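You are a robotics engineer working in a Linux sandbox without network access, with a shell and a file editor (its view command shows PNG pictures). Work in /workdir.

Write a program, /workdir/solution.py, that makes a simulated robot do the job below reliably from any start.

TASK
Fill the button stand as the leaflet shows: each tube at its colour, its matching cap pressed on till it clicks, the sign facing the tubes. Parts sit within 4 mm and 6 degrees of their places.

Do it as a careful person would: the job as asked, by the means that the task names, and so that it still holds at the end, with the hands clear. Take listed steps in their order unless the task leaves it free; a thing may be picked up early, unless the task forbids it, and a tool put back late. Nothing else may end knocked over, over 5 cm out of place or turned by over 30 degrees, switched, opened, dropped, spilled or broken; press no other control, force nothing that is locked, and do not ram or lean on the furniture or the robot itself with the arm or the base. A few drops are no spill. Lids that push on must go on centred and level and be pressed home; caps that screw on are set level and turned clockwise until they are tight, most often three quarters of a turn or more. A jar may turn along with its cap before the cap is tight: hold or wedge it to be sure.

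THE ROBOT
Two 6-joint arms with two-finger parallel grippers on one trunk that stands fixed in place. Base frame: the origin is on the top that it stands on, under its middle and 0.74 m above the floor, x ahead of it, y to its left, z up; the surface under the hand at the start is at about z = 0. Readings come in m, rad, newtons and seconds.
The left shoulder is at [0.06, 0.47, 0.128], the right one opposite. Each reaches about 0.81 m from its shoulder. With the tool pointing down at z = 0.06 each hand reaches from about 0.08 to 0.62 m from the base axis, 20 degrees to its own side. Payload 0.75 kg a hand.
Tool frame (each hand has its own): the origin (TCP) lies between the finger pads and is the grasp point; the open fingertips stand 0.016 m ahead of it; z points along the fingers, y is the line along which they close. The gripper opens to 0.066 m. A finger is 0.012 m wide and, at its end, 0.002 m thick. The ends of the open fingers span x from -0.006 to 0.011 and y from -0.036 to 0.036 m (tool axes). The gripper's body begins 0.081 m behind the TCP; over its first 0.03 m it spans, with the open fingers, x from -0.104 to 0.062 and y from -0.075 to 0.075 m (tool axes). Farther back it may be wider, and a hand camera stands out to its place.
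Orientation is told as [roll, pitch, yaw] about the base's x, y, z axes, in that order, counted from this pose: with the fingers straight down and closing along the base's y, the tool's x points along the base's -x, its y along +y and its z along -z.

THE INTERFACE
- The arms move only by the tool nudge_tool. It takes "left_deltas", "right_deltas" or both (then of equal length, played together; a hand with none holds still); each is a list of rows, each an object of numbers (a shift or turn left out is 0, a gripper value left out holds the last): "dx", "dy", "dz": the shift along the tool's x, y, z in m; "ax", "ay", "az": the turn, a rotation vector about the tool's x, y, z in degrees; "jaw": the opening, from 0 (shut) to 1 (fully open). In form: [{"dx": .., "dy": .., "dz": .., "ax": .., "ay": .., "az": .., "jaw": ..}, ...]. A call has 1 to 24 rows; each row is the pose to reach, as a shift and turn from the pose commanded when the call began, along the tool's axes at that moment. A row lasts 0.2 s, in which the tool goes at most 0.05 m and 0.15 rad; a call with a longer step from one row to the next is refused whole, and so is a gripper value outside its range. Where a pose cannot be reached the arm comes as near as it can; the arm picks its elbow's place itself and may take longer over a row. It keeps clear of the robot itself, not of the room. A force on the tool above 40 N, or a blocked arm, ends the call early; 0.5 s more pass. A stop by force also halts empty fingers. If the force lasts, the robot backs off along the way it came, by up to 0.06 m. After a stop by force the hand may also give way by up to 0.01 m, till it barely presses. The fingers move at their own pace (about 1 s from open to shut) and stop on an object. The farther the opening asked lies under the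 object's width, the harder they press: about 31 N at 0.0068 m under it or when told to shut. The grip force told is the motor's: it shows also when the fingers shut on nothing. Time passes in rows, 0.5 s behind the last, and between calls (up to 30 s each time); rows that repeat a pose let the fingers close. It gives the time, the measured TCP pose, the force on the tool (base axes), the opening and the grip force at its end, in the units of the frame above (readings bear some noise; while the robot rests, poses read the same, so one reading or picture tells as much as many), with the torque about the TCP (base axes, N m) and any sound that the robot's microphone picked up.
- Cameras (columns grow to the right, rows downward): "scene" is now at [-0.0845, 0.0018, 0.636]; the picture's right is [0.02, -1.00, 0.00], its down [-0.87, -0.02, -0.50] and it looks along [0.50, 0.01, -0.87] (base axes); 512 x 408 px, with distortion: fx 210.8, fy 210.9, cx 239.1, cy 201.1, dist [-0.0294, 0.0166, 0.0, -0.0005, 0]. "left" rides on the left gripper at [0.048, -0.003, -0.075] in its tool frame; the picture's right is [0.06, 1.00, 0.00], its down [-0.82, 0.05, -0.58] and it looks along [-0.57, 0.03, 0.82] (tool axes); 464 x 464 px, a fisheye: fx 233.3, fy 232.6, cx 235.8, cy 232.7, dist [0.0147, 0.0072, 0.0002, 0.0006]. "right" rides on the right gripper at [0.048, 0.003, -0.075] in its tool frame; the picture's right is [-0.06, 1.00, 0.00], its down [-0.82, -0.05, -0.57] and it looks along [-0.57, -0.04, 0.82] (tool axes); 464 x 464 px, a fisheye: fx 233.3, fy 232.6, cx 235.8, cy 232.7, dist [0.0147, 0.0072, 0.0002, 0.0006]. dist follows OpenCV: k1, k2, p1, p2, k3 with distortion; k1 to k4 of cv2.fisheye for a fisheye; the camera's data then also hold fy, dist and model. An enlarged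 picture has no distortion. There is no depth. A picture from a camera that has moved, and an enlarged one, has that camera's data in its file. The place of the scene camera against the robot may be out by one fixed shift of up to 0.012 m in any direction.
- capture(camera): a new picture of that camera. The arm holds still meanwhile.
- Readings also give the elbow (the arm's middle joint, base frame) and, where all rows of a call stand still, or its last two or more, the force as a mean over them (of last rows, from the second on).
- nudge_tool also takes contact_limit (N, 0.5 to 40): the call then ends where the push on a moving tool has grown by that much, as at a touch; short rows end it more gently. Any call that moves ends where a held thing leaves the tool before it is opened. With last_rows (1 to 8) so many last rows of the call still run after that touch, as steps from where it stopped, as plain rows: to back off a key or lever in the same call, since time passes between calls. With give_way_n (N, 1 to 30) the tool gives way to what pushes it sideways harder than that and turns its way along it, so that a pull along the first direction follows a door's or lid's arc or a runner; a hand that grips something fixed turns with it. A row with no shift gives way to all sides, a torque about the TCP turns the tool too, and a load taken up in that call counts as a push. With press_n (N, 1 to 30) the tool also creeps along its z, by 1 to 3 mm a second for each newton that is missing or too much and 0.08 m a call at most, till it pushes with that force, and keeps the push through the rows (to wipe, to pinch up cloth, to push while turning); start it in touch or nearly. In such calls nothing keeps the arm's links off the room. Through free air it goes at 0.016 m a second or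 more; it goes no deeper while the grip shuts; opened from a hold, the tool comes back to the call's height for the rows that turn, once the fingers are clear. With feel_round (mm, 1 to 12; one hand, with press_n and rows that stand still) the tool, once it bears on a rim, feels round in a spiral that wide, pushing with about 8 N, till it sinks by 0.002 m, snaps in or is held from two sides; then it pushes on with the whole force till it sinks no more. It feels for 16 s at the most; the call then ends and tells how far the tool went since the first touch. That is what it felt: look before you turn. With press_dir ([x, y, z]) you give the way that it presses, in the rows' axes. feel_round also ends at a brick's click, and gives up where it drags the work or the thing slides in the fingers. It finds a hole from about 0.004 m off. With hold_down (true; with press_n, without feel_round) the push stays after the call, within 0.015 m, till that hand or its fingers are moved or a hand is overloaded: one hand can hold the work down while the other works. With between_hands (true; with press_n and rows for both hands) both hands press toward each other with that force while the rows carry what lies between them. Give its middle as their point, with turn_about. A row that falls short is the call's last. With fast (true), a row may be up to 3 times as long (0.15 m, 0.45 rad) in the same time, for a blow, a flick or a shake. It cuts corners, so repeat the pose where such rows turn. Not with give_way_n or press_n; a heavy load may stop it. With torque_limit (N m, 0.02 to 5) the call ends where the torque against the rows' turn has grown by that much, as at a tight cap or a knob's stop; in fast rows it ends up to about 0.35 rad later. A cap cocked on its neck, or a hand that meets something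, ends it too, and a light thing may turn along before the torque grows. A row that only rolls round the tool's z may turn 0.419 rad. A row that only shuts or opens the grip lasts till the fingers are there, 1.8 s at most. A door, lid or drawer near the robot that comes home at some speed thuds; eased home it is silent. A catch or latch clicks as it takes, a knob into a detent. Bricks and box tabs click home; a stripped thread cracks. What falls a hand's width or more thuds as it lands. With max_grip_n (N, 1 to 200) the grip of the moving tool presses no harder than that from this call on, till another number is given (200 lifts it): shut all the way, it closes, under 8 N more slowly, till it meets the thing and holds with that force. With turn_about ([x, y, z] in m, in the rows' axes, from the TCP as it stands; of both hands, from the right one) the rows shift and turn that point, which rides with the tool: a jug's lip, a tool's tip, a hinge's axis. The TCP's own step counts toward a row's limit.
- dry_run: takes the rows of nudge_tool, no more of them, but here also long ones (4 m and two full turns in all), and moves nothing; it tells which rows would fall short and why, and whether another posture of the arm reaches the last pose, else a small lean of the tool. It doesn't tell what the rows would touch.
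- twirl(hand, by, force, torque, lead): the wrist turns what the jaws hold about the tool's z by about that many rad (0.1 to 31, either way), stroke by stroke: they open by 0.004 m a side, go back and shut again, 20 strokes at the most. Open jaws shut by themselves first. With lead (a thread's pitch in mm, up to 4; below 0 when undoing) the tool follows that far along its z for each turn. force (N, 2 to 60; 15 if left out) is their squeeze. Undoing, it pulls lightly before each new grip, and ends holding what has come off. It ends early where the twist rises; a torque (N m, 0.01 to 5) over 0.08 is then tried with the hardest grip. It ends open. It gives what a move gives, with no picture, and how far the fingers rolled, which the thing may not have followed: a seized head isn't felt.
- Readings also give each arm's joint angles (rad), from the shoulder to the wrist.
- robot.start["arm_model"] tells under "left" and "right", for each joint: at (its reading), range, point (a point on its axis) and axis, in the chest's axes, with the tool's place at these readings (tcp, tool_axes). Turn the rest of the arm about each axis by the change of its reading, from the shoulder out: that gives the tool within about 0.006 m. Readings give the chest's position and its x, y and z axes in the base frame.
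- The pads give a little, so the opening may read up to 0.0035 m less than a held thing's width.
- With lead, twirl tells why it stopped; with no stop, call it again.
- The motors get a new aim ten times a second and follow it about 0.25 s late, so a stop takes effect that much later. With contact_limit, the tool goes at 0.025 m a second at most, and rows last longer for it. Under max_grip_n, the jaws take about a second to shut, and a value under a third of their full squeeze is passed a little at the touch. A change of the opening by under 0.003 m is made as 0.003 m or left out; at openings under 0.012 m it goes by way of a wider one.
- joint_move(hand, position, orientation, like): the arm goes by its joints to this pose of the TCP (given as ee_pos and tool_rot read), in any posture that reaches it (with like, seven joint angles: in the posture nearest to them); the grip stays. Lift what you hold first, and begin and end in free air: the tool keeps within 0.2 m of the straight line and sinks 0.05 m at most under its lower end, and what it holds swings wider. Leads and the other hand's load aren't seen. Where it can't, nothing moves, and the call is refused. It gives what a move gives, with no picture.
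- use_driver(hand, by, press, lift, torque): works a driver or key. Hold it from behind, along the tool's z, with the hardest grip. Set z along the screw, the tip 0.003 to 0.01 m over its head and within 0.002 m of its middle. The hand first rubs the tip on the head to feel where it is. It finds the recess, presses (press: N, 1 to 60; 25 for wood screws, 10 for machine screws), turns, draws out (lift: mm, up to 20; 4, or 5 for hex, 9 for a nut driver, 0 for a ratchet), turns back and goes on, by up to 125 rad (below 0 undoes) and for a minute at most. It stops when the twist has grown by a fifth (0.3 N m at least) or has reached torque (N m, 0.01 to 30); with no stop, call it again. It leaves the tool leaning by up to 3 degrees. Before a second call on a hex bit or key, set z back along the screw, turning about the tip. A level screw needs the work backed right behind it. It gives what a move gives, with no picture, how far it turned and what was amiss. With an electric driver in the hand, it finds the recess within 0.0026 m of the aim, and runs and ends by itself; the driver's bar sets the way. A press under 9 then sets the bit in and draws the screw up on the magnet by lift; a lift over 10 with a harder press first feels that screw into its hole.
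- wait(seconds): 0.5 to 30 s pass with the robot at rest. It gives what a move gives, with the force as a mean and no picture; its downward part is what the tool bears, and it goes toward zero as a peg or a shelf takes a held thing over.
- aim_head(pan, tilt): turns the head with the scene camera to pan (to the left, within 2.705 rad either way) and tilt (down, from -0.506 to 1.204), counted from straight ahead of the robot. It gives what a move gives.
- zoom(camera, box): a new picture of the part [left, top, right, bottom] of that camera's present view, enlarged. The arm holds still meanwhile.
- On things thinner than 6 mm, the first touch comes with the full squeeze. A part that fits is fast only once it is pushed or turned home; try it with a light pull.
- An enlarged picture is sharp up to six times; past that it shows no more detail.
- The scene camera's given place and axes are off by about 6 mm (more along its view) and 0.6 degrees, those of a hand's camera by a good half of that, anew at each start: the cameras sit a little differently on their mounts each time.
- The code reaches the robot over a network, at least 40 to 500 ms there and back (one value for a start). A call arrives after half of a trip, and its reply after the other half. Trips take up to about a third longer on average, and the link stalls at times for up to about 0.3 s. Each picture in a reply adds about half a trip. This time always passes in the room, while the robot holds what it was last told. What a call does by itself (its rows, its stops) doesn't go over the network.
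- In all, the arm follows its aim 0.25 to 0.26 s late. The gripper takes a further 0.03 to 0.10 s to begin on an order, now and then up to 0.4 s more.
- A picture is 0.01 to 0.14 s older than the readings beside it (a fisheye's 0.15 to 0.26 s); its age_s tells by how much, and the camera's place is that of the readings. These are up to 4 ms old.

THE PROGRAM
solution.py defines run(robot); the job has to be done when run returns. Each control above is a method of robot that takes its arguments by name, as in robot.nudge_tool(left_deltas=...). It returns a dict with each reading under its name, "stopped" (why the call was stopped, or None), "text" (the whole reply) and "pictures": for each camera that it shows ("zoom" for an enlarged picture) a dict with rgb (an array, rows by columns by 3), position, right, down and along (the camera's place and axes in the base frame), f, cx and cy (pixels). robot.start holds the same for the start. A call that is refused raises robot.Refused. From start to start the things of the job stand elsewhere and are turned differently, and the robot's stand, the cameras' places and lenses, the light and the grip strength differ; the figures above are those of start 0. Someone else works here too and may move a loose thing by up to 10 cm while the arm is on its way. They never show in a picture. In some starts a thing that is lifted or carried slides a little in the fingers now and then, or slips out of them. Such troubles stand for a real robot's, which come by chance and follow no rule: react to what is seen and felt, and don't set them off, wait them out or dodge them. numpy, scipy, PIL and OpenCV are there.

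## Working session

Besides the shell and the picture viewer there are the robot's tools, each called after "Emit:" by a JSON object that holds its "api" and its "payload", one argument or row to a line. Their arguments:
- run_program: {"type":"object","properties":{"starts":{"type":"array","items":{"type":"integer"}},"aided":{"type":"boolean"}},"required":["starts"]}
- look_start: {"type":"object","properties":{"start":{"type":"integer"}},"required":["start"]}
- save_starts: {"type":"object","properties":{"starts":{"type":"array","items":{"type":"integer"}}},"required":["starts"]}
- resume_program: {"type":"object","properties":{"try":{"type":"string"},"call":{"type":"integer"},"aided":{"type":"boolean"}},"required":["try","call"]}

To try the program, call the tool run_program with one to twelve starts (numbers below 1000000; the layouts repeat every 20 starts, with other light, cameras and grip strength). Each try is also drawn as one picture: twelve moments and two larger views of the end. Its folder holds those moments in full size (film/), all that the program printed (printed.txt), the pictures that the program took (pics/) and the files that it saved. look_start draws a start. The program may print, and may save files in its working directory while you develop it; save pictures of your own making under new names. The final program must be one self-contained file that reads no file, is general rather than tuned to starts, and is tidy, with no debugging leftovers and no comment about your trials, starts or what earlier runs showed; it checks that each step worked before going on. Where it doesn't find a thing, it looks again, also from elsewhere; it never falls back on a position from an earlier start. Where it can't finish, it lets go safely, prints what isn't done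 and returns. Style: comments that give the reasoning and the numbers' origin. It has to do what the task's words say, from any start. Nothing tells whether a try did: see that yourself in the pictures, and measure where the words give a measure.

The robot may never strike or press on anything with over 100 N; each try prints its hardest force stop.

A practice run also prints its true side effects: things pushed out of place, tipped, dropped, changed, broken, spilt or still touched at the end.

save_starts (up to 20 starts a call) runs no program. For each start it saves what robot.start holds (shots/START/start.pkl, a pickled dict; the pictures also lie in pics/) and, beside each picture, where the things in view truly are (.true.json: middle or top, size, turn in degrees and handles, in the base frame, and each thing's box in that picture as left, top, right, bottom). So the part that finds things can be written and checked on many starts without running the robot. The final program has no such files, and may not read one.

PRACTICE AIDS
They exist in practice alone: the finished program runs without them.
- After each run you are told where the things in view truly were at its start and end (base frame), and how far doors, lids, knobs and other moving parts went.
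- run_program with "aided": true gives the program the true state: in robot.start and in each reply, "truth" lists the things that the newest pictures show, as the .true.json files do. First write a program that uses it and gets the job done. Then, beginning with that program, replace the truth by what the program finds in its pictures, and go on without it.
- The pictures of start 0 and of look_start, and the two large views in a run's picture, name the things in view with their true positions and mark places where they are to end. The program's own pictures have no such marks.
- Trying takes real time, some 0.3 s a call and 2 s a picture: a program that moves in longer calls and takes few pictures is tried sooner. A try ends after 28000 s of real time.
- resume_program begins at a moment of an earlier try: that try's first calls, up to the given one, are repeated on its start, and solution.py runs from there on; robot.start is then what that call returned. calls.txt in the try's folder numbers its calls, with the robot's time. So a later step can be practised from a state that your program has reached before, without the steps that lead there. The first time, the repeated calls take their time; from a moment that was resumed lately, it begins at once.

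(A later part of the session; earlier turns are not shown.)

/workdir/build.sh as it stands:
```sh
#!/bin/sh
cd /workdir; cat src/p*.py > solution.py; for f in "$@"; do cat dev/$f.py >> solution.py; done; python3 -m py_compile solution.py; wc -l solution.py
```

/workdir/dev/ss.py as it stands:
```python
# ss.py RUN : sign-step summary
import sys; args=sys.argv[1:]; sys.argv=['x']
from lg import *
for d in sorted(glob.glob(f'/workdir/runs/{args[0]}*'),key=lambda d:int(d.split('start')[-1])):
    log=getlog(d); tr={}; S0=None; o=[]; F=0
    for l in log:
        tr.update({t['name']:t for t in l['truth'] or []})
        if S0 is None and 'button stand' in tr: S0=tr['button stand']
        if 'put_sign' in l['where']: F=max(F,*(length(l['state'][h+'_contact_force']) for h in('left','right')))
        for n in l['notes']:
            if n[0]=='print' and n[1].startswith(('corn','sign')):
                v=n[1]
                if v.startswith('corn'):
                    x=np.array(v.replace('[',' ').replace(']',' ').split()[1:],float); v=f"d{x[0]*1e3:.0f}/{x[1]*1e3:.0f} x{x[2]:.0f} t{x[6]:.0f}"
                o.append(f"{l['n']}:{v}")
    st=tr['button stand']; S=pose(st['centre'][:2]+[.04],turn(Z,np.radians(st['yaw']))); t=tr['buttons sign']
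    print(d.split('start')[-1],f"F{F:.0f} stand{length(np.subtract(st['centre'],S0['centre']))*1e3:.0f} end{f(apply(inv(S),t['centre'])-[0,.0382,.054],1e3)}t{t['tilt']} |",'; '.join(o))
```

Emit:
{"api": "run_program", "payload": {
  "starts": [101,103,105,107,111,112,113,114,115,116,117],
  "aided": true
}}

```text
start 101: the program ran to its end; ended at 162 s after 92 calls; force stops 0; side effects: none; picture: runs/024_start101/film.png
truly, at the start (base frame, m): button stand middle [0.278, 0.047, 0.02], turned 171.0 degrees; red button tube middle [0.405, 0.305, 0.045], turned -159.0 degrees; yellow button tube middle [0.324, 0.302, 0.045], turned -139.0 degrees; green button tube middle [0.19, 0.182, 0.045], turned -180.0 degrees; blue button tube middle [0.361, 0.232, 0.045], turned -19.0 degrees; buttons sign middle [0.346, -0.249, 0.085], turned -93.0 degrees; red button cap middle [0.28, -0.124, 0.01], turned -35.0 degrees; yellow button cap middle [0.096, -0.189, 0.01], turned -132.0 degrees; green button cap middle [0.232, -0.207, 0.01], turned 127.0 degrees; blue button cap middle [0.234, -0.318, 0.01], turned 19.0 degrees; sign holder middle [0.346, -0.249, 0.015], turned -93.0 degrees; leaflet middle [0.563, 0.043, 0.133], turned -94.0 degrees
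truly, at the end (base frame, m): button stand middle [0.278, 0.047, 0.02], turned 171.0 degrees; red button tube middle [0.405, 0.305, 0.045], turned -159.0 degrees; yellow button tube middle [0.324, 0.302, 0.045], turned -139.0 degrees; green button tube middle [0.19, 0.182, 0.045], turned -180.0 degrees; blue button tube middle [0.361, 0.232, 0.045], turned -19.0 degrees; buttons sign middle [0.273, 0.009, 0.094], turned 171.0 degrees; red button cap middle [0.28, -0.124, 0.01], turned -35.0 degrees; yellow button cap middle [0.096, -0.189, 0.01], turned -132.0 degrees; green button cap middle [0.232, -0.207, 0.01], turned 127.0 degrees; blue button cap middle [0.234, -0.318, 0.01], turned 19.0 degrees; purple sieve middle [0.335, 0.608, 0.012], turned 35.0 degrees; sign holder middle [0.341, -0.25, 0.015], turned -93.0 degrees; orange sieve middle [0.21, 0.608, 0.012], turned -65.0 degrees; green sieve middle [0.335, 0.738, 0.012], turned -15.0 degrees; catch pan middle [0.21, 0.738, 0.012], turned -90.0 degrees; bead funnel middle [0.445, 0.76, 0.035], turned -90.0 degrees

start 103: the program ran to its end; ended at 172 s after 93 calls; force stops 0; side effects: none; picture: runs/024_start103/film.png
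truly, at the start (base frame, m): button stand middle [0.397, 0.043, 0.02], turned 2.0 degrees; red button tube middle [0.438, 0.226, 0.045], turned -106.0 degrees; yellow button tube middle [0.384, 0.37, 0.045], turned 138.0 degrees; green button tube middle [0.282, 0.178, 0.045], turned 44.0 degrees; blue button tube middle [0.285, 0.262, 0.045], turned 141.0 degrees; buttons sign middle [0.479, -0.209, 0.085], turned -81.0 degrees; red button cap middle [0.301, -0.121, 0.01], turned 64.0 degrees; yellow button cap middle [0.222, -0.014, 0.01], turned 156.0 degrees; green button cap middle [0.27, -0.285, 0.01], turned -113.0 degrees; blue button cap middle [0.105, -0.133, 0.01], turned 168.0 degrees; sign holder middle [0.479, -0.209, 0.015], turned -81.0 degrees; leaflet middle [0.643, 0.114, 0.133], turned -92.0 degrees
truly, at the end (base frame, m): button stand middle [0.397, 0.043, 0.02], turned 2.0 degrees; red button tube middle [0.438, 0.226, 0.045], turned -106.0 degrees; yellow button tube middle [0.384, 0.37, 0.045], turned 138.0 degrees; green button tube middle [0.282, 0.178, 0.045], turned 44.0 degrees; blue button tube middle [0.285, 0.262, 0.045], turned 141.0 degrees; buttons sign middle [0.395, 0.083, 0.094], turned 2.0 degrees; red button cap middle [0.301, -0.121, 0.01], turned 64.0 degrees; yellow button cap middle [0.222, -0.014, 0.01], turned 156.0 degrees; green button cap middle [0.27, -0.285, 0.01], turned -113.0 degrees; blue button cap middle [0.105, -0.133, 0.01], turned 168.0 degrees; orange sieve middle [0.26, 0.558, 0.012], turned -65.0 degrees; purple sieve middle [0.385, 0.558, 0.012], turned 35.0 degrees; catch pan middle [0.26, 0.688, 0.012], turned -90.0 degrees; green sieve middle [0.385, 0.688, 0.012], turned -15.0 degrees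; sign holder middle [0.474, -0.21, 0.015], turned -81.0 degrees; bead funnel middle [0.495, 0.71, 0.035], turned -90.0 degrees

start 105: the program ran to its end; ended at 169 s after 101 calls; force stops 0; side effects: none; picture: runs/024_start105/film.png
truly, at the start (base frame, m): button stand middle [0.373, 0.026, 0.02], turned 13.0 degrees; red button tube middle [0.312, 0.306, 0.045], turned -133.0 degrees; yellow button tube middle [0.384, 0.295, 0.045], turned 89.0 degrees; green button tube middle [0.299, 0.217, 0.045], turned -4.0 degrees; blue button tube middle [0.442, 0.17, 0.045], turned -175.0 degrees; buttons sign middle [0.48, -0.265, 0.085], turned -89.0 degrees; red button cap middle [0.305, -0.103, 0.01], turned -55.0 degrees; yellow button cap middle [0.121, -0.078, 0.01], turned 152.0 degrees; green button cap middle [0.212, -0.282, 0.01], turned -91.0 degrees; blue button cap middle [0.305, -0.181, 0.01], turned 21.0 degrees; sign holder middle [0.48, -0.265, 0.015], turned -89.0 degrees; leaflet middle [0.638, 0.072, 0.133], turned -94.0 degrees
truly, at the end (base frame, m): button stand middle [0.373, 0.026, 0.02], turned 13.0 degrees; red button tube middle [0.312, 0.306, 0.045], turned -133.0 degrees; yellow button tube middle [0.384, 0.295, 0.045], turned 89.0 degrees; green button tube middle [0.299, 0.217, 0.045], turned -4.0 degrees; blue button tube middle [0.442, 0.17, 0.045], turned -175.0 degrees; buttons sign middle [0.365, 0.063, 0.094], turned 13.0 degrees; red button cap middle [0.305, -0.103, 0.01], turned -55.0 degrees; yellow button cap middle [0.121, -0.078, 0.01], turned 152.0 degrees; green button cap middle [0.212, -0.282, 0.01], turned -91.0 degrees; blue button cap middle [0.305, -0.181, 0.01], turned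 21.0 degrees; orange sieve middle [0.26, 0.558, 0.012], turned -65.0 degrees; purple sieve middle [0.385, 0.558, 0.012], turned 35.0 degrees; catch pan middle [0.26, 0.688, 0.012], turned -90.0 degrees; sign holder middle [0.477, -0.265, 0.015], turned -88.0 degrees; green sieve middle [0.385, 0.688, 0.012], turned -15.0 degrees; bead funnel middle [0.495, 0.71, 0.035], turned -90.0 degrees

start 107: the program ran to its end; ended at 172 s after 100 calls; force stops 0; side effects: none; picture: runs/024_start107/film.png
truly, at the start (base frame, m): button stand middle [0.318, -0.006, 0.02], turned 10.0 degrees; red button tube middle [0.282, 0.3, 0.045], turned -11.0 degrees; yellow button tube middle [0.416, 0.229, 0.045], turned 76.0 degrees; green button tube middle [0.073, 0.081, 0.045], turned -174.0 degrees; blue button tube middle [0.259, 0.138, 0.045], turned -102.0 degrees; buttons sign middle [0.425, -0.269, 0.085], turned -108.0 degrees; red button cap middle [0.304, -0.125, 0.01], turned 4.0 degrees; yellow button cap middle [0.07, -0.141, 0.01], turned 158.0 degrees; green button cap middle [0.208, -0.325, 0.01], turned -57.0 degrees; blue button cap middle [0.157, -0.184, 0.01], turned -99.0 degrees; sign holder middle [0.425, -0.269, 0.015], turned -108.0 degrees; leaflet middle [0.598, 0.153, 0.133], turned -88.0 degrees
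truly, at the end (base frame, m): button stand middle [0.318, -0.006, 0.02], turned 10.0 degrees; red button tube middle [0.282, 0.3, 0.045], turned -11.0 degrees; yellow button tube middle [0.416, 0.229, 0.045], turned 76.0 degrees; green button tube middle [0.073, 0.081, 0.045], turned -174.0 degrees; blue button tube middle [0.259, 0.138, 0.045], turned -102.0 degrees; buttons sign middle [0.311, 0.031, 0.094], turned 10.0 degrees; red button cap middle [0.304, -0.125, 0.01], turned 4.0 degrees; yellow button cap middle [0.07, -0.141, 0.01], turned 158.0 degrees; green button cap middle [0.208, -0.325, 0.01], turned -57.0 degrees; blue button cap middle [0.157, -0.184, 0.01], turned -99.0 degrees; purple sieve middle [0.335, 0.558, 0.012], turned 35.0 degrees; orange sieve middle [0.21, 0.558, 0.012], turned -65.0 degrees; sign holder middle [0.421, -0.269, 0.015], turned -107.0 degrees; green sieve middle [0.335, 0.688, 0.012], turned -15.0 degrees; catch pan middle [0.21, 0.688, 0.012], turned -90.0 degrees; bead funnel middle [0.445, 0.71, 0.035], turned -90.0 degrees

start 111: the program ran to its end; ended at 140 s after 80 calls; force stops 0; side effects: none; picture: runs/024_start111/film.png
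truly, at the start (base frame, m): button stand middle [0.318, -0.06, 0.02], turned -101.0 degrees; red button tube middle [0.361, 0.215, 0.045], turned -164.0 degrees; yellow button tube middle [0.243, 0.309, 0.045], turned -96.0 degrees; green button tube middle [0.164, 0.082, 0.045], turned 89.0 degrees; blue button tube middle [0.325, 0.146, 0.045], turned 58.0 degrees; buttons sign middle [0.46, -0.288, 0.085], turned -91.0 degrees; red button cap middle [0.377, -0.281, 0.01], turned -83.0 degrees; yellow button cap middle [0.315, -0.292, 0.01], turned -22.0 degrees; green button cap middle [0.312, -0.377, 0.01], turned -152.0 degrees; blue button cap middle [0.191, -0.276, 0.01], turned -175.0 degrees; sign holder middle [0.46, -0.288, 0.015], turned -91.0 degrees; leaflet middle [0.623, -0.059, 0.133], turned -93.0 degrees
truly, at the end (base frame, m): button stand middle [0.318, -0.06, 0.02], turned -101.0 degrees; red button tube middle [0.361, 0.215, 0.045], turned -164.0 degrees; yellow button tube middle [0.243, 0.309, 0.045], turned -96.0 degrees; green button tube middle [0.164, 0.082, 0.045], turned 89.0 degrees; blue button tube middle [0.325, 0.146, 0.045], turned 58.0 degrees; buttons sign middle [0.357, -0.068, 0.094], turned -101.0 degrees; red button cap middle [0.377, -0.281, 0.01], turned -83.0 degrees; yellow button cap middle [0.315, -0.292, 0.01], turned -22.0 degrees; green button cap middle [0.312, -0.377, 0.01], turned -152.0 degrees; blue button cap middle [0.191, -0.276, 0.01], turned -175.0 degrees; orange sieve middle [0.26, 0.508, 0.012], turned -65.0 degrees; purple sieve middle [0.385, 0.508, 0.012], turned 35.0 degrees; catch pan middle [0.26, 0.638, 0.012], turned -90.0 degrees; sign holder middle [0.455, -0.289, 0.015], turned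 -91.0 degrees; green sieve middle [0.385, 0.638, 0.012], turned -15.0 degrees; bead funnel middle [0.495, 0.66, 0.035], turned -90.0 degrees

start 112: the program ran to its end; ended at 196 s after 109 calls; force stops 0; side effects: none; picture: runs/024_start112/film.png
truly, at the start (base frame, m): button stand middle [0.417, -0.079, 0.02], turned -80.0 degrees; red button tube middle [0.25, 0.268, 0.045], turned -164.0 degrees; yellow button tube middle [0.315, 0.251, 0.045], turned 75.0 degrees; green button tube middle [0.237, 0.051, 0.045], turned 110.0 degrees; blue button tube middle [0.22, 0.185, 0.045], turned 124.0 degrees; buttons sign middle [0.443, -0.347, 0.085], turned -88.0 degrees; red button cap middle [0.349, -0.293, 0.01], turned -135.0 degrees; yellow button cap middle [0.213, -0.208, 0.01], turned 41.0 degrees; green button cap middle [0.314, -0.37, 0.01], turned 32.0 degrees; blue button cap middle [0.167, -0.356, 0.01], turned -75.0 degrees; sign holder middle [0.443, -0.347, 0.015], turned -88.0 degrees; leaflet middle [0.655, -0.023, 0.133], turned -87.0 degrees
truly, at the end (base frame, m): button stand middle [0.417, -0.079, 0.02], turned -80.0 degrees; red button tube middle [0.25, 0.268, 0.045], turned -164.0 degrees; yellow button tube middle [0.315, 0.251, 0.045], turned 75.0 degrees; green button tube middle [0.237, 0.051, 0.045], turned 110.0 degrees; blue button tube middle [0.22, 0.185, 0.045], turned 124.0 degrees; buttons sign middle [0.455, -0.073, 0.094], turned -80.0 degrees; red button cap middle [0.349, -0.293, 0.01], turned -135.0 degrees; yellow button cap middle [0.213, -0.208, 0.01], turned 41.0 degrees; green button cap middle [0.314, -0.37, 0.01], turned 32.0 degrees; blue button cap middle [0.167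, -0.356, 0.01], turned -75.0 degrees; orange sieve middle [0.26, 0.458, 0.012], turned -65.0 degrees; purple sieve middle [0.385, 0.458, 0.012], turned 35.0 degrees; catch pan middle [0.26, 0.588, 0.012], turned -90.0 degrees; green sieve middle [0.385, 0.588, 0.012], turned -15.0 degrees; sign holder middle [0.44, -0.347, 0.015], turned -88.0 degrees; bead funnel middle [0.495, 0.61, 0.035], turned -90.0 degrees

start 113: the program ran to its end; ended at 179 s after 97 calls; force stops 0; side effects: none; picture: runs/024_start113/film.png
truly, at the start (base frame, m): button stand middle [0.211, 0.043, 0.02], turned -179.0 degrees; red button tube middle [0.126, 0.311, 0.045], turned 9.0 degrees; yellow button tube middle [0.431, 0.31, 0.045], turned -168.0 degrees; green button tube middle [0.229, 0.231, 0.045], turned 93.0 degrees; blue button tube middle [0.329, 0.345, 0.045], turned 99.0 degrees; buttons sign middle [0.484, -0.165, 0.085], turned -55.0 degrees; red button cap middle [0.164, -0.105, 0.01], turned -5.0 degrees; yellow button cap middle [0.235, -0.091, 0.01], turned 76.0 degrees; green button cap middle [0.306, -0.254, 0.01], turned -63.0 degrees; blue button cap middle [0.058, -0.197, 0.01], turned -36.0 degrees; sign holder middle [0.484, -0.165, 0.015], turned -55.0 degrees; leaflet middle [0.587, 0.222, 0.133], turned -94.0 degrees
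truly, at the end (base frame, m): button stand middle [0.211, 0.043, 0.02], turned -179.0 degrees; red button tube middle [0.126, 0.311, 0.045], turned 9.0 degrees; yellow button tube middle [0.431, 0.31, 0.045], turned -168.0 degrees; green button tube middle [0.229, 0.231, 0.045], turned 93.0 degrees; blue button tube middle [0.329, 0.345, 0.045], turned 99.0 degrees; buttons sign middle [0.211, 0.006, 0.094], turned -179.0 degrees; red button cap middle [0.164, -0.105, 0.01], turned -5.0 degrees; yellow button cap middle [0.235, -0.091, 0.01], turned 76.0 degrees; green button cap middle [0.306, -0.254, 0.01], turned -63.0 degrees; blue button cap middle [0.058, -0.197, 0.01], turned -36.0 degrees; purple sieve middle [0.335, 0.608, 0.012], turned 35.0 degrees; orange sieve middle [0.21, 0.608, 0.012], turned -65.0 degrees; green sieve middle [0.335, 0.738, 0.012], turned -15.0 degrees; catch pan middle [0.21, 0.738, 0.012], turned -90.0 degrees; leaflet middle [0.587, 0.222, 0.133], turned -94.0 degrees; sign holder middle [0.48, -0.167, 0.015], turned -55.0 degrees

start 114: the program ran to its end; ended at 203 s after 112 calls; force stops 0; side effects: none; picture: runs/024_start114/film.png
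truly, at the start (base frame, m): button stand middle [0.269, 0.055, 0.02], turned 18.0 degrees; red button tube middle [0.323, 0.293, 0.045], turned -52.0 degrees; yellow button tube middle [0.431, 0.357, 0.045], turned 88.0 degrees; green button tube middle [0.259, 0.241, 0.045], turned -28.0 degrees; blue button tube middle [0.374, 0.189, 0.045], turned 26.0 degrees; buttons sign middle [0.549, -0.191, 0.085], turned -103.0 degrees; red button cap middle [0.417, -0.129, 0.01], turned -168.0 degrees; yellow button cap middle [0.271, -0.143, 0.01], turned -95.0 degrees; green button cap middle [0.408, -0.227, 0.01], turned 104.0 degrees; blue button cap middle [0.175, -0.104, 0.01], turned -29.0 degrees; leaflet middle [0.615, 0.141, 0.133], turned -76.0 degrees; sign holder middle [0.549, -0.191, 0.015], turned -103.0 degrees; purple sieve middle [0.385, 0.558, 0.012], turned 35.0 degrees; orange sieve middle [0.26, 0.558, 0.012], turned -65.0 degrees
truly, at the end (base frame, m): button stand middle [0.269, 0.055, 0.02], turned 18.0 degrees; red button tube middle [0.323, 0.293, 0.045], turned -52.0 degrees; yellow button tube middle [0.431, 0.357, 0.045], turned 88.0 degrees; green button tube middle [0.259, 0.241, 0.045], turned -28.0 degrees; blue button tube middle [0.374, 0.189, 0.045], turned 26.0 degrees; buttons sign middle [0.256, 0.091, 0.094], turned 18.0 degrees; red button cap middle [0.417, -0.129, 0.01], turned -168.0 degrees; yellow button cap middle [0.271, -0.143, 0.01], turned -95.0 degrees; green button cap middle [0.408, -0.227, 0.01], turned 104.0 degrees; blue button cap middle [0.175, -0.104, 0.01], turned -29.0 degrees; orange sieve middle [0.26, 0.558, 0.012], turned -65.0 degrees; purple sieve middle [0.385, 0.558, 0.012], turned 35.0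 degrees; catch pan middle [0.26, 0.688, 0.012], turned -90.0 degrees; green sieve middle [0.385, 0.688, 0.012], turned -15.0 degrees; bead funnel middle [0.495, 0.71, 0.035], turned -90.0 degrees; sign holder middle [0.546, -0.191, 0.015], turned -104.0 degrees

start 115: the program ran to its end; ended at 143 s after 92 calls; force stops 0; side effects: none; picture: runs/024_start115/film.png
truly, at the start (base frame, m): button stand middle [0.217, 0.08, 0.02], turned -4.0 degrees; red button tube middle [0.175, 0.351, 0.045], turned -177.0 degrees; yellow button tube middle [0.332, 0.395, 0.045], turned -79.0 degrees; green button tube middle [0.292, 0.192, 0.045], turned 8.0 degrees; blue button tube middle [0.355, 0.232, 0.045], turned 149.0 degrees; buttons sign middle [0.377, -0.11, 0.085], turned -88.0 degrees; red button cap middle [0.255, -0.134, 0.01], turned 91.0 degrees; yellow button cap middle [0.195, -0.065, 0.01], turned 177.0 degrees; green button cap middle [0.351, -0.261, 0.01], turned -24.0 degrees; blue button cap middle [0.167, -0.164, 0.01], turned 69.0 degrees; leaflet middle [0.533, 0.222, 0.133], turned -78.0 degrees; sign holder middle [0.377, -0.11, 0.015], turned -88.0 degrees; purple sieve middle [0.335, 0.608, 0.012], turned 35.0 degrees; orange sieve middle [0.21, 0.608, 0.012], turned -65.0 degrees
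truly, at the end (base frame, m): button stand middle [0.216, 0.08, 0.02], turned -4.0 degrees; red button tube middle [0.175, 0.351, 0.045], turned -177.0 degrees; yellow button tube middle [0.332, 0.395, 0.045], turned -79.0 degrees; green button tube middle [0.292, 0.192, 0.045], turned 8.0 degrees; blue button tube middle [0.355, 0.232, 0.045], turned 149.0 degrees; buttons sign middle [0.218, 0.118, 0.094], turned -4.0 degrees; red button cap middle [0.255, -0.134, 0.01], turned 91.0 degrees; yellow button cap middle [0.195, -0.065, 0.01], turned 177.0 degrees; green button cap middle [0.351, -0.261, 0.01], turned -24.0 degrees; blue button cap middle [0.167, -0.164, 0.01], turned 69.0 degrees; purple sieve middle [0.335, 0.608, 0.012], turned 35.0 degrees; orange sieve middle [0.21, 0.608, 0.012], turned -65.0 degrees; leaflet middle [0.533, 0.222, 0.133], turned -78.0 degrees; green sieve middle [0.335, 0.738, 0.012], turned -15.0 degrees; catch pan middle [0.21, 0.738, 0.012], turned -90.0 degrees; bead funnel middle [0.445, 0.76, 0.035], turned -90.0 degrees

start 116: the program ran to its end; ended at 180 s after 100 calls; force stops 0; side effects: none; picture: runs/024_start116/film.png
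truly, at the start (base frame, m): button stand middle [0.288, 0.001, 0.02], turned 6.0 degrees; red button tube middle [0.314, 0.285, 0.045], turned 146.0 degrees; yellow button tube middle [0.416, 0.272, 0.045], turned 101.0 degrees; green button tube middle [0.339, 0.2, 0.045], turned 61.0 degrees; blue button tube middle [0.384, 0.132, 0.045], turned 115.0 degrees; buttons sign middle [0.455, -0.327, 0.085], turned -80.0 degrees; red button cap middle [0.305, -0.129, 0.01], turned -87.0 degrees; yellow button cap middle [0.25, -0.215, 0.01], turned 2.0 degrees; green button cap middle [0.415, -0.183, 0.01], turned 45.0 degrees; blue button cap middle [0.173, -0.236, 0.01], turned -51.0 degrees; leaflet middle [0.585, 0.055, 0.133], turned -89.0 degrees; sign holder middle [0.455, -0.327, 0.015], turned -80.0 degrees; purple sieve middle [0.385, 0.508, 0.012], turned 35.0 degrees; orange sieve middle [0.26, 0.508, 0.012], turned -65.0 degrees
truly, at the end (base frame, m): button stand middle [0.288, 0.001, 0.02], turned 6.0 degrees; red button tube middle [0.314, 0.285, 0.045], turned 146.0 degrees; yellow button tube middle [0.416, 0.272, 0.045], turned 101.0 degrees; green button tube middle [0.339, 0.2, 0.045], turned 61.0 degrees; blue button tube middle [0.384, 0.132, 0.045], turned 115.0 degrees; buttons sign middle [0.284, 0.039, 0.094], turned 6.0 degrees; red button cap middle [0.305, -0.129, 0.01], turned -87.0 degrees; yellow button cap middle [0.25, -0.215, 0.01], turned 2.0 degrees; green button cap middle [0.415, -0.183, 0.01], turned 45.0 degrees; blue button cap middle [0.173, -0.236, 0.01], turned -51.0 degrees; orange sieve middle [0.26, 0.508, 0.012], turned -65.0 degrees; purple sieve middle [0.385, 0.508, 0.012], turned 35.0 degrees; catch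 pan middle [0.26, 0.638, 0.012], turned -90.0 degrees; sign holder middle [0.451, -0.328, 0.015], turned -80.0 degrees; green sieve middle [0.385, 0.638, 0.012], turned -15.0 degrees; bead funnel middle [0.495, 0.66, 0.035], turned -90.0 degrees

start 117: the program ran to its end; ended at 139 s after 83 calls; force stops 0; side effects: none; picture: runs/024_start117/film.png
truly, at the start (base frame, m): button stand middle [0.297, 0.006, 0.02], turned -162.0 degrees; red button tube middle [0.208, 0.242, 0.045], turned -34.0 degrees; yellow button tube middle [0.281, 0.317, 0.045], turned 30.0 degrees; green button tube middle [0.284, 0.188, 0.045], turned -75.0 degrees; blue button tube middle [0.417, 0.169, 0.045], turned 19.0 degrees; buttons sign middle [0.561, -0.224, 0.085], turned -101.0 degrees; red button cap middle [0.346, -0.181, 0.01], turned -49.0 degrees; yellow button cap middle [0.222, -0.187, 0.01], turned -36.0 degrees; green button cap middle [0.414, -0.333, 0.01], turned -137.0 degrees; blue button cap middle [0.145, -0.276, 0.01], turned 63.0 degrees; leaflet middle [0.623, 0.169, 0.133], turned -87.0 degrees; sign holder middle [0.561, -0.224, 0.015], turned -101.0 degrees
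truly, at the end (base frame, m): button stand middle [0.297, 0.006, 0.02], turned -162.0 degrees; red button tube middle [0.208, 0.242, 0.045], turned -34.0 degrees; yellow button tube middle [0.281, 0.317, 0.045], turned 30.0 degrees; green button tube middle [0.284, 0.188, 0.045], turned -75.0 degrees; blue button tube middle [0.417, 0.169, 0.045], turned 19.0 degrees; buttons sign middle [0.308, -0.03, 0.094], turned -162.0 degrees; red button cap middle [0.346, -0.181, 0.01], turned -49.0 degrees; yellow button cap middle [0.222, -0.187, 0.01], turned -36.0 degrees; green button cap middle [0.414, -0.333, 0.01], turned -137.0 degrees; blue button cap middle [0.145, -0.276, 0.01], turned 63.0 degrees; orange sieve middle [0.26, 0.558, 0.012], turned -65.0 degrees; purple sieve middle [0.385, 0.558, 0.012], turned 35.0 degrees; catch pan middle [0.26, 0.688, 0.012], turned -90.0 degrees; green sieve middle [0.385, 0.688, 0.012], turned -15.0 degrees; bead funnel middle [0.495, 0.71, 0.035], turned -90.0 degrees; sign holder middle [0.559, -0.224, 0.015], turned -100.0 degrees
```

```bash
cd /workdir/dev; python3 ss.py 023; python3 ss.py 024
```

```text
102 F3 stand1 end[-0.8 0.1 0.0]t0 | 74:d-10/15 x10 t-10; 80:d14/17 x-1 t-1; 84:d25/26 x-1 t-0
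101 F7 stand0 end[-1.0 0.1 0.0]t0 | 72:d-15/12 x-14 t11; 80:d15/22 x-1 t3; 84:d22/24 x0 t1
103 F4 stand0 end[-0.6 1.8 0.0]t1 | 73:d-15/12 x12 t-11; 80:d11/14 x-1 t-1; 84:d24/25 x-1 t-0
105 F4 stand0 end[0.5 -0.3 0.0]t0 | 82:d-15/12 x12 t-11; 88:d16/20 x0 t-2; 92:d24/25 x0 t-0
107 F8 stand0 end[-0.5 -0.5 0.0]t0 | 79:d-10/16 x14 t-11; 87:d17/24 x-0 t-3; 91:d23/24 x-1 t-0
111 F5 stand0 end[0.4 1.6 0.0]t2 | 65:d-17/10 x-12 t11; 72:d20/27 x-0 t3
112 F5 stand0 end[0.7 0.3 0.0]t0 | 90:d-11/16 x-12 t11; 96:d16/20 x0 t2; 100:d24/25 x0 t0
113 F6 stand0 end[0.6 -1.2 -0.0]t0 | 80:d-16/12 x-13 t11; 88:d18/24 x-0 t2
114 F4 stand0 end[-1.2 0.1 0.0]t0 | 92:d-11/16 x12 t-11; 99:d16/20 x-0 t-1; 103:d24/24 x-2 t0
115 F3 stand1 end[-0.7 -0.2 0.0]t0 | 73:d-12/14 x12 t-11; 79:d16/21 x-0 t-2; 83:d25/26 x-0 t-0
116 F6 stand0 end[-0.0 0.0 0.0]t0 | 82:d-7/19 x14 t-11; 87:d13/16 x-2 t-1; 91:d23/24 x-1 t-0
117 F5 stand0 end[0.7 -0.6 0.0]t0 | 69:d-18/9 x-14 t11; 74:d21/25 x1 t2
```

```bash
cd /workdir; cp -r src old/src_g; ./build.sh rec; cat dev/sm.py
```

```text
1864 solution.py
# summary of runs: sm.py 012 [v]
import sys; args=sys.argv[1:]; sys.argv=['x']
from lg import *
import re
verbose='v' in args
for d in sorted((d for a in args if a!='v' for d in glob.glob(f'/workdir/runs/{a}*')),key=lambda d:(d.split('_start')[0],int(d.split('start')[-1]))):
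    try: log=pickle.load(open(d+'/log.pkl','rb'))
    except Exception as e: print(d,'no log'); continue
    tr={}; o=[]
    for l in log:
        tr.update({t['name']:t for t in l['truth'] or []})
        for x in l['text'].split('\n'):
            if x.startswith('heard') and x!='heard: snap': o.append(f"{l['n']}!{x[7:]}@{l['where'][-22:]}")
        for n in l['notes']:
            if n[0]=='print' and (verbose or not re.match(r'corners|down|end|.* is off by|All tubes',n[1])): o.append(f"{l['n']}:{n[1]}")
    e=''
    if tr:
        S=pose(tr['button stand']['centre'][:2]+[.04],turn(Z,np.radians(tr['button stand']['yaw'])))
        for k in ('tube','cap'):
            E=[];Tl=[]
            for c in COLOURS:
                t=tr[f'{c} button {k}']; p=apply(inv(S),t['centre'])-[0,0,.019 if k=='tube' else .0597]
                E.append(length(p-Stand.HOLES).min()*1e3); Tl.append(t['tilt'])
            e+=f' {k}{f(E)} t{max(Tl)}'
        t=tr['buttons sign']; e+=f" sign{f(apply(inv(S),t['centre'])-[0,.0382,.054],1e3)} t{t['tilt']}"
    print(d.split('/')[-1],len(log),'snaps',sum('snap' in l['text'] for l in log),e,''.join('\n     '+x for x in o))
```

Emit:
{"api": "run_program", "payload": {
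  "starts": [120,121,122,123,124,125,126,127,128,129],
  "aided": true
}}

```text
start 120: the program ran to its end; ended at 652 s after 366 calls; force stops 0; side effects: none; picture: runs/025_start120/film.png
truly, at the start (base frame, m): button stand middle [0.374, -0.044, 0.02], turned 59.0 degrees; red button tube middle [0.272, 0.271, 0.045], turned 178.0 degrees; yellow button tube middle [0.259, 0.212, 0.045], turned 80.0 degrees; green button tube middle [0.174, 0.058, 0.045], turned 1.0 degrees; blue button tube middle [0.431, 0.181, 0.045], turned -19.0 degrees; buttons sign middle [0.453, -0.293, 0.085], turned -95.0 degrees; red button cap middle [0.355, -0.302, 0.01], turned -96.0 degrees; yellow button cap middle [0.221, -0.192, 0.01], turned -1.0 degrees; green button cap middle [0.253, -0.277, 0.01], turned -143.0 degrees; blue button cap middle [0.113, -0.202, 0.01], turned 154.0 degrees; sign holder middle [0.453, -0.293, 0.015], turned -95.0 degrees; leaflet middle [0.632, 0.091, 0.133], turned -88.0 degrees
truly, at the end (base frame, m): button stand middle [0.374, -0.044, 0.02], turned 59.0 degrees; red button tube middle [0.34, -0.125, 0.059], turned 131.0 degrees; yellow button tube middle [0.37, -0.075, 0.059], turned 35.0 degrees; green button tube middle [0.398, -0.026, 0.059], turned -31.0 degrees; blue button tube middle [0.429, 0.025, 0.059], turned -65.0 degrees; buttons sign middle [0.341, -0.024, 0.094], turned 59.0 degrees; red button cap middle [0.34, -0.125, 0.1], turned -142.0 degrees; yellow button cap middle [0.37, -0.075, 0.1], turned -1.0 degrees; green button cap middle [0.398, -0.026, 0.1], turned -171.0 degrees; blue button cap middle [0.429, 0.025, 0.1], turned 79.0 degrees; orange sieve middle [0.26,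 0.508, 0.012], turned -65.0 degrees; purple sieve middle [0.385, 0.508, 0.012], turned 35.0 degrees; catch pan middle [0.26, 0.638, 0.012], turned -90.0 degrees; sign holder middle [0.452, -0.294, 0.015], turned -97.0 degrees; green sieve middle [0.385, 0.638, 0.012], turned -15.0 degrees; bead funnel middle [0.495, 0.66, 0.035], turned -90.0 degrees
All tubes, caps and the sign are in place.

start 121: the program ran to its end; ended at 580 s after 341 calls; force stops 0; side effects: none; picture: runs/025_start121/film.png
truly, at the start (base frame, m): button stand middle [0.278, 0.047, 0.02], turned 171.0 degrees; red button tube middle [0.405, 0.305, 0.045], turned -159.0 degrees; yellow button tube middle [0.324, 0.302, 0.045], turned -139.0 degrees; green button tube middle [0.19, 0.182, 0.045], turned -180.0 degrees; blue button tube middle [0.361, 0.232, 0.045], turned -19.0 degrees; buttons sign middle [0.346, -0.249, 0.085], turned -93.0 degrees; red button cap middle [0.28, -0.124, 0.01], turned -35.0 degrees; yellow button cap middle [0.096, -0.189, 0.01], turned -132.0 degrees; green button cap middle [0.232, -0.207, 0.01], turned 127.0 degrees; blue button cap middle [0.234, -0.318, 0.01], turned 19.0 degrees; sign holder middle [0.346, -0.249, 0.015], turned -93.0 degrees; leaflet middle [0.563, 0.043, 0.133], turned -94.0 degrees; purple sieve middle [0.335, 0.608, 0.012], turned 35.0 degrees
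truly, at the end (base frame, m): button stand middle [0.278, 0.047, 0.02], turned 171.0 degrees; red button tube middle [0.366, 0.045, 0.059], turned 178.0 degrees; yellow button tube middle [0.308, 0.054, 0.059], turned -158.0 degrees; green button tube middle [0.251, 0.063, 0.059], turned -176.0 degrees; blue button tube middle [0.193, 0.071, 0.059], turned -24.0 degrees; buttons sign middle [0.273, 0.009, 0.094], turned 171.0 degrees; red button cap middle [0.366, 0.045, 0.1], turned -37.0 degrees; yellow button cap middle [0.308, 0.054, 0.1], turned -113.0 degrees; green button cap middle [0.251, 0.063, 0.1], turned 149.0 degrees; blue button cap middle [0.193, 0.071, 0.1], turned -34.0 degrees; purple sieve middle [0.335, 0.608, 0.012], turned 35.0 degrees; orange sieve middle [0.21, 0.608, 0.012], turned -65.0 degrees; sign holder middle [0.34, -0.25, 0.015], turned -94.0 degrees; green sieve middle [0.335, 0.738, 0.012], turned -15.0 degrees; catch pan middle [0.21, 0.738, 0.012], turned -90.0 degrees; bead funnel middle [0.445, 0.76, 0.035], turned -90.0 degrees
All tubes, caps and the sign are in place.

start 122: the program ran to its end; ended at 689 s after 330 calls; force stops 0; side effects: none; picture: runs/025_start122/film.png
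truly, at the start (base frame, m): button stand middle [0.255, 0.022, 0.02], turned -21.0 degrees; red button tube middle [0.411, 0.355, 0.045], turned 113.0 degrees; yellow button tube middle [0.406, 0.283, 0.045], turned 52.0 degrees; green button tube middle [0.209, 0.207, 0.045], turned -143.0 degrees; blue button tube middle [0.272, 0.222, 0.045], turned -81.0 degrees; buttons sign middle [0.39, -0.273, 0.085], turned -91.0 degrees; red button cap middle [0.275, -0.153, 0.01], turned 97.0 degrees; yellow button cap middle [0.134, -0.119, 0.01], turned 170.0 degrees; green button cap middle [0.216, -0.189, 0.01], turned -91.0 degrees; blue button cap middle [0.201, -0.257, 0.01], turned 63.0 degrees; leaflet middle [0.566, 0.004, 0.133], turned -85.0 degrees; sign holder middle [0.39, -0.273, 0.015], turned -91.0 degrees
truly, at the end (base frame, m): button stand middle [0.254, 0.022, 0.02], turned -21.0 degrees; red button tube middle [0.169, 0.043, 0.059], turned 79.0 degrees; yellow button tube middle [0.223, 0.021, 0.059], turned 31.0 degrees; green button tube middle [0.277, 0.0, 0.059], turned -153.0 degrees; blue button tube middle [0.331, -0.021, 0.059], turned -87.0 degrees; buttons sign middle [0.267, 0.055, 0.094], turned -21.0 degrees; red button cap middle [0.169, 0.043, 0.1], turned 153.0 degrees; yellow button cap middle [0.223, 0.021, 0.1], turned -151.0 degrees; green button cap middle [0.277, 0.0, 0.1], turned -38.0 degrees; blue button cap middle [0.331, -0.021, 0.1], turned 58.0 degrees; purple sieve middle [0.335, 0.558, 0.012], turned 35.0 degrees; orange sieve middle [0.21, 0.558, 0.012], turned -65.0 degrees; sign holder middle [0.386, -0.274, 0.015], turned -91.0 degrees; green sieve middle [0.335, 0.688, 0.012], turned -15.0 degrees;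 catch pan middle [0.21, 0.688, 0.012], turned -90.0 degrees; bead funnel middle [0.445, 0.71, 0.035], turned -90.0 degrees
All tubes, caps and the sign are in place.

start 123: the program ran to its end; ended at 1097 s after 532 calls; force stops 0; side effects: none; picture: runs/025_start123/film.png
truly, at the start (base frame, m): button stand middle [0.397, 0.043, 0.02], turned 2.0 degrees; red button tube middle [0.438, 0.226, 0.045], turned -106.0 degrees; yellow button tube middle [0.384, 0.37, 0.045], turned 138.0 degrees; green button tube middle [0.282, 0.178, 0.045], turned 44.0 degrees; blue button tube middle [0.285, 0.262, 0.045], turned 141.0 degrees; buttons sign middle [0.479, -0.209, 0.085], turned -81.0 degrees; red button cap middle [0.301, -0.121, 0.01], turned 64.0 degrees; yellow button cap middle [0.222, -0.014, 0.01], turned 156.0 degrees; green button cap middle [0.27, -0.285, 0.01], turned -113.0 degrees; blue button cap middle [0.105, -0.133, 0.01], turned 168.0 degrees; sign holder middle [0.479, -0.209, 0.015], turned -81.0 degrees; leaflet middle [0.643, 0.114, 0.133], turned -92.0 degrees
truly, at the end (base frame, m): button stand middle [0.397, 0.043, 0.02], turned 2.0 degrees; red button tube middle [0.31, 0.027, 0.059], turned -134.0 degrees; yellow button tube middle [0.369, 0.029, 0.059], turned 122.0 degrees; green button tube middle [0.426, 0.032, 0.059], turned 74.0 degrees; blue button tube middle [0.485, 0.034, 0.059], turned -174.0 degrees; buttons sign middle [0.396, 0.081, 0.094], turned 2.0 degrees; red button cap middle [0.31, 0.027, 0.1], turned 96.0 degrees; yellow button cap middle [0.369, 0.029, 0.1], turned -148.0 degrees; green button cap middle [0.426, 0.032, 0.1], turned -170.0 degrees; blue button cap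 middle [0.485, 0.034, 0.1], turned 157.0 degrees; orange sieve middle [0.26, 0.558, 0.012], turned -65.0 degrees; purple sieve middle [0.385, 0.558, 0.012], turned 35.0 degrees; catch pan middle [0.26, 0.688, 0.012], turned -90.0 degrees; green sieve middle [0.385, 0.688, 0.012], turned -15.0 degrees; sign holder middle [0.476, -0.209, 0.015], turned -81.0 degrees; bead funnel middle [0.495, 0.71, 0.035], turned -90.0 degrees
All tubes, caps and the sign are in place.

start 124: the program ran to its end; ended at 717 s after 409 calls; force stops 0; side effects: none; picture: runs/025_start124/film.png
truly, at the start (base frame, m): button stand middle [0.4, -0.065, 0.02], turned 15.0 degrees; red button tube middle [0.286, 0.284, 0.045], turned 56.0 degrees; yellow button tube middle [0.358, 0.252, 0.045], turned -144.0 degrees; green button tube middle [0.173, 0.13, 0.045], turned -43.0 degrees; blue button tube middle [0.306, 0.17, 0.045], turned 95.0 degrees; buttons sign middle [0.452, -0.361, 0.085], turned -65.0 degrees; red button cap middle [0.349, -0.214, 0.01], turned 104.0 degrees; yellow button cap middle [0.143, -0.113, 0.01], turned 96.0 degrees; green button cap middle [0.317, -0.287, 0.01], turned 28.0 degrees; blue button cap middle [0.25, -0.279, 0.01], turned 119.0 degrees; sign holder middle [0.452, -0.361, 0.015], turned -65.0 degrees; leaflet middle [0.658, 0.043, 0.133], turned -91.0 degrees; purple sieve middle [0.385, 0.458, 0.012], turned 35.0 degrees; orange sieve middle [0.26, 0.458, 0.012], turned -65.0 degrees
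truly, at the end (base frame, m): button stand middle [0.4, -0.065, 0.02], turned 15.0 degrees; red button tube middle [0.32, -0.099, 0.059], turned 63.0 degrees; yellow button tube middle [0.376, -0.084, 0.059], turned 139.0 degrees; green button tube middle [0.431, -0.069, 0.059], turned -89.0 degrees; blue button tube middle [0.487, -0.054, 0.059], turned 23.0 degrees; buttons sign middle [0.39, -0.028, 0.094], turned 15.0 degrees; red button cap middle [0.32, -0.099, 0.1], turned 135.0 degrees; yellow button cap middle [0.376, -0.084, 0.1], turned 67.0 degrees; green button cap middle [0.431, -0.069, 0.1], turned 89.0 degrees; blue button cap middle [0.487, -0.054, 0.1], turned 32.0 degrees; orange sieve middle [0.26, 0.458, 0.012], turned -65.0 degrees; purple sieve middle [0.385, 0.458, 0.012], turned 35.0 degrees; catch pan middle [0.26, 0.588, 0.012], turned -90.0 degrees; sign holder middle [0.451, -0.362, 0.015], turned -66.0 degrees; green sieve middle [0.385, 0.588, 0.012], turned -15.0 degrees; bead funnel middle [0.495, 0.61, 0.035], turned -90.0 degrees
All tubes, caps and the sign are in place.

start 125: the program ran to its end; ended at 825 s after 451 calls; force stops 0; side effects: none; picture: runs/025_start125/film.png
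truly, at the start (base frame, m): button stand middle [0.373, 0.026, 0.02], turned 13.0 degrees; red button tube middle [0.312, 0.306, 0.045], turned -133.0 degrees; yellow button tube middle [0.384, 0.295, 0.045], turned 89.0 degrees; green button tube middle [0.299, 0.217, 0.045], turned -4.0 degrees; blue button tube middle [0.442, 0.17, 0.045], turned -175.0 degrees; buttons sign middle [0.48, -0.265, 0.085], turned -89.0 degrees; red button cap middle [0.305, -0.103, 0.01], turned -55.0 degrees; yellow button cap middle [0.121, -0.078, 0.01], turned 152.0 degrees; green button cap middle [0.212, -0.282, 0.01], turned -91.0 degrees; blue button cap middle [0.305, -0.181, 0.01], turned 21.0 degrees; leaflet middle [0.638, 0.072, 0.133], turned -94.0 degrees; sign holder middle [0.48, -0.265, 0.015], turned -89.0 degrees; purple sieve middle [0.385, 0.558, 0.012], turned 35.0 degrees; orange sieve middle [0.26, 0.558, 0.012], turned -65.0 degrees
truly, at the end (base frame, m): button stand middle [0.373, 0.026, 0.02], turned 13.0 degrees; red button tube middle [0.292, -0.006, 0.059], turned -168.0 degrees; yellow button tube middle [0.348, 0.008, 0.059], turned 102.0 degrees; green button tube middle [0.404, 0.02, 0.059], turned 18.0 degrees; blue button tube middle [0.461, 0.033, 0.059], turned -143.0 degrees; buttons sign middle [0.365, 0.062, 0.094], turned 13.0 degrees; red button cap middle [0.292, -0.006, 0.1], turned -75.0 degrees; yellow button cap middle [0.348, 0.008, 0.1], turned -122.0 degrees; green button cap middle [0.404, 0.02, 0.1], turned -167.0 degrees; blue button cap middle [0.461, 0.033, 0.1], turned 64.0 degrees; orange sieve middle [0.26, 0.558, 0.012], turned -65.0 degrees; purple sieve middle [0.385, 0.558, 0.012], turned 35.0 degrees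; catch pan middle [0.26, 0.688, 0.012], turned -90.0 degrees; sign holder middle [0.479, -0.265, 0.015], turned -89.0 degrees; green sieve middle [0.385, 0.688, 0.012], turned -15.0 degrees; bead funnel middle [0.495, 0.71, 0.035], turned -90.0 degrees
All tubes, caps and the sign are in place.

start 126: the program ran to its end; ended at 766 s after 415 calls; force stops 0; side effects: none; picture: runs/025_start126/film.png
truly, at the start (base frame, m): button stand middle [0.389, -0.051, 0.02], turned -56.0 degrees; red button tube middle [0.433, 0.172, 0.045], turned 100.0 degrees; yellow button tube middle [0.337, 0.295, 0.045], turned 126.0 degrees; green button tube middle [0.367, 0.199, 0.045], turned -40.0 degrees; blue button tube middle [0.289, 0.115, 0.045], turned -85.0 degrees; buttons sign middle [0.445, -0.327, 0.085], turned -90.0 degrees; red button cap middle [0.353, -0.242, 0.01], turned 91.0 degrees; yellow button cap middle [0.193, -0.201, 0.01], turned -93.0 degrees; green button cap middle [0.318, -0.321, 0.01], turned 106.0 degrees; blue button cap middle [0.203, -0.295, 0.01], turned -27.0 degrees; sign holder middle [0.445, -0.327, 0.015], turned -90.0 degrees; leaflet middle [0.634, -0.1, 0.133], turned -93.0 degrees
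truly, at the end (base frame, m): button stand middle [0.389, -0.051, 0.02], turned -56.0 degrees; red button tube middle [0.331, 0.014, 0.059], turned 73.0 degrees; yellow button tube middle [0.362, -0.034, 0.059], turned 69.0 degrees; green button tube middle [0.395, -0.083, 0.059], turned 113.0 degrees; blue button tube middle [0.428, -0.13, 0.059], turned -69.0 degrees; buttons sign middle [0.421, -0.031, 0.094], turned -56.0 degrees; red button cap middle [0.331, 0.014, 0.1], turned 165.0 degrees; yellow button cap middle [0.362, -0.034, 0.1], turned -59.0 degrees; green button cap middle [0.395, -0.083, 0.1], turned 171.0 degrees; blue button cap middle [0.428, -0.13, 0.1], turned 5.0 degrees; orange sieve middle [0.26, 0.458, 0.012], turned -65.0 degrees; purple sieve middle [0.385, 0.458, 0.012], turned 35.0 degrees; catch pan middle [0.26, 0.588, 0.012], turned -90.0 degrees; green sieve middle [0.385, 0.588, 0.012], turned -15.0 degrees; sign holder middle [0.44, -0.327, 0.015], turned -91.0 degrees; bead funnel middle [0.495, 0.61, 0.035], turned -90.0 degrees
All tubes, caps and the sign are in place.

start 127: the program ran to its end; ended at 857 s after 445 calls; force stops 0; side effects: none; picture: runs/025_start127/film.png
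truly, at the start (base frame, m): button stand middle [0.318, -0.006, 0.02], turned 10.0 degrees; red button tube middle [0.282, 0.3, 0.045], turned -11.0 degrees; yellow button tube middle [0.416, 0.229, 0.045], turned 76.0 degrees; green button tube middle [0.073, 0.081, 0.045], turned -174.0 degrees; blue button tube middle [0.259, 0.138, 0.045], turned -102.0 degrees; buttons sign middle [0.425, -0.269, 0.085], turned -108.0 degrees; red button cap middle [0.304, -0.125, 0.01], turned 4.0 degrees; yellow button cap middle [0.07, -0.141, 0.01], turned 158.0 degrees; green button cap middle [0.208, -0.325, 0.01], turned -57.0 degrees; blue button cap middle [0.157, -0.184, 0.01], turned -99.0 degrees; leaflet middle [0.598, 0.153, 0.133], turned -88.0 degrees; sign holder middle [0.425, -0.269, 0.015], turned -108.0 degrees
truly, at the end (base frame, m): button stand middle [0.318, -0.006, 0.02], turned 10.0 degrees; red button tube middle [0.234, -0.033, 0.059], turned -31.0 degrees; yellow button tube middle [0.291, -0.024, 0.059], turned 83.0 degrees; green button tube middle [0.348, -0.014, 0.059], turned -147.0 degrees; blue button tube middle [0.405, -0.003, 0.059], turned -63.0 degrees; buttons sign middle [0.311, 0.034, 0.094], turned 10.0 degrees; red button cap middle [0.234, -0.033, 0.1], turned -15.0 degrees; yellow button cap middle [0.291, -0.024, 0.1], turned 93.0 degrees; green button cap middle [0.348, -0.014, 0.1], turned -63.0 degrees; blue button cap middle [0.405, -0.003, 0.1], turned -164.0 degrees; purple sieve middle [0.335, 0.558, 0.012], turned 35.0 degrees; orange sieve middle [0.21, 0.558, 0.012], turned -65.0 degrees; sign holder middle [0.42, -0.268, 0.015], turned -108.0 degrees; green sieve middle [0.335, 0.688, 0.012], turned -15.0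 degrees; bead funnel middle [0.445, 0.71, 0.035], turned -90.0 degrees; leaflet middle [0.598, 0.153, 0.133], turned -88.0 degrees
All tubes, caps and the sign are in place.

start 128: the program ran to its end; ended at 609 s after 363 calls; force stops 0; side effects: none; picture: runs/025_start128/film.png
truly, at the start (base frame, m): button stand middle [0.274, -0.001, 0.02], turned -15.0 degrees; red button tube middle [0.331, 0.146, 0.045], turned 171.0 degrees; yellow button tube middle [0.368, 0.301, 0.045], turned 10.0 degrees; green button tube middle [0.234, 0.181, 0.045], turned -18.0 degrees; blue button tube middle [0.379, 0.211, 0.045], turned -37.0 degrees; buttons sign middle [0.516, -0.256, 0.085], turned -60.0 degrees; red button cap middle [0.316, -0.172, 0.01], turned -39.0 degrees; yellow button cap middle [0.168, -0.162, 0.01], turned 120.0 degrees; green button cap middle [0.355, -0.284, 0.01], turned 38.0 degrees; blue button cap middle [0.196, -0.336, 0.01], turned 12.0 degrees; leaflet middle [0.563, 0.15, 0.133], turned -88.0 degrees; sign holder middle [0.516, -0.256, 0.015], turned -60.0 degrees; purple sieve middle [0.385, 0.558, 0.012], turned 35.0 degrees; orange sieve middle [0.26, 0.558, 0.012], turned -65.0 degrees
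truly, at the end (base frame, m): button stand middle [0.274, -0.001, 0.02], turned -15.0 degrees; red button tube middle [0.186, 0.01, 0.059], turned 111.0 degrees; yellow button tube middle [0.243, -0.004, 0.059], turned -11.0 degrees; green button tube middle [0.299, -0.02, 0.059], turned -6.0 degrees; blue button tube middle [0.355, -0.034, 0.059], turned -20.0 degrees; buttons sign middle [0.284, 0.036, 0.094], turned -15.0 degrees; red button cap middle [0.186, 0.01, 0.1], turned -38.0 degrees; yellow button cap middle [0.243, -0.004, 0.1], turned 136.0 degrees; green button cap middle [0.299, -0.02, 0.1], turned 39.0 degrees; blue button cap middle [0.355, -0.034, 0.1], turned -92.0 degrees; orange sieve middle [0.26, 0.558, 0.012], turned -65.0 degrees; purple sieve middle [0.385, 0.558, 0.012], turned 35.0 degrees; catch pan middle [0.26, 0.688, 0.012], turned -90.0 degrees; green sieve middle [0.385, 0.688, 0.012], turned -15.0 degrees; sign holder middle [0.513, -0.257, 0.015], turned -60.0 degrees; bead funnel middle [0.495, 0.71, 0.035], turned -90.0 degrees
All tubes, caps and the sign are in place.

start 129: the program ran to its end; ended at 598 s after 334 calls; force stops 0; side effects: none; picture: runs/025_start129/film.png
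truly, at the start (base frame, m): button stand middle [0.33, 0.014, 0.02], turned 43.0 degrees; red button tube middle [0.201, 0.323, 0.045], turned 79.0 degrees; yellow button tube middle [0.341, 0.378, 0.045], turned -104.0 degrees; green button tube middle [0.142, 0.238, 0.045], turned -133.0 degrees; blue button tube middle [0.379, 0.305, 0.045], turned 13.0 degrees; buttons sign middle [0.432, -0.289, 0.085], turned -90.0 degrees; red button cap middle [0.319, -0.185, 0.01], turned -112.0 degrees; yellow button cap middle [0.123, -0.15, 0.01], turned 43.0 degrees; green button cap middle [0.351, -0.287, 0.01], turned 9.0 degrees; blue button cap middle [0.247, -0.306, 0.01], turned -76.0 degrees; sign holder middle [0.432, -0.289, 0.015], turned -90.0 degrees; leaflet middle [0.627, 0.043, 0.133], turned -85.0 degrees; purple sieve middle [0.385, 0.558, 0.012], turned 35.0 degrees; orange sieve middle [0.26, 0.558, 0.012], turned -65.0 degrees
truly, at the end (base frame, m): button stand middle [0.33, 0.014, 0.02], turned 43.0 degrees; red button tube middle [0.274, -0.055, 0.059], turned -2.0 degrees; yellow button tube middle [0.317, -0.014, 0.059], turned 178.0 degrees; green button tube middle [0.36, 0.024, 0.059], turned -151.0 degrees; blue button tube middle [0.403, 0.063, 0.059], turned -49.0 degrees; buttons sign middle [0.306, 0.04, 0.094], turned 42.0 degrees; red button cap middle [0.274, -0.055, 0.1], turned -102.0 degrees; yellow button cap middle [0.317, -0.014, 0.1], turned 25.0 degrees; green button cap middle [0.36, 0.024, 0.1], turned 68.0 degrees; blue button cap middle [0.403, 0.063, 0.1], turned 11.0 degrees; orange sieve middle [0.26, 0.558, 0.012], turned -65.0 degrees; purple sieve middle [0.385, 0.558, 0.012], turned 35.0 degrees; sign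 holder middle [0.431, -0.289, 0.015], turned -90.0 degrees; catch pan middle [0.26, 0.688, 0.012], turned -90.0 degrees; green sieve middle [0.385, 0.688, 0.012], turned -15.0 degrees; bead funnel middle [0.495, 0.71, 0.035], turned -90.0 degrees
All tubes, caps and the sign are in place.
```

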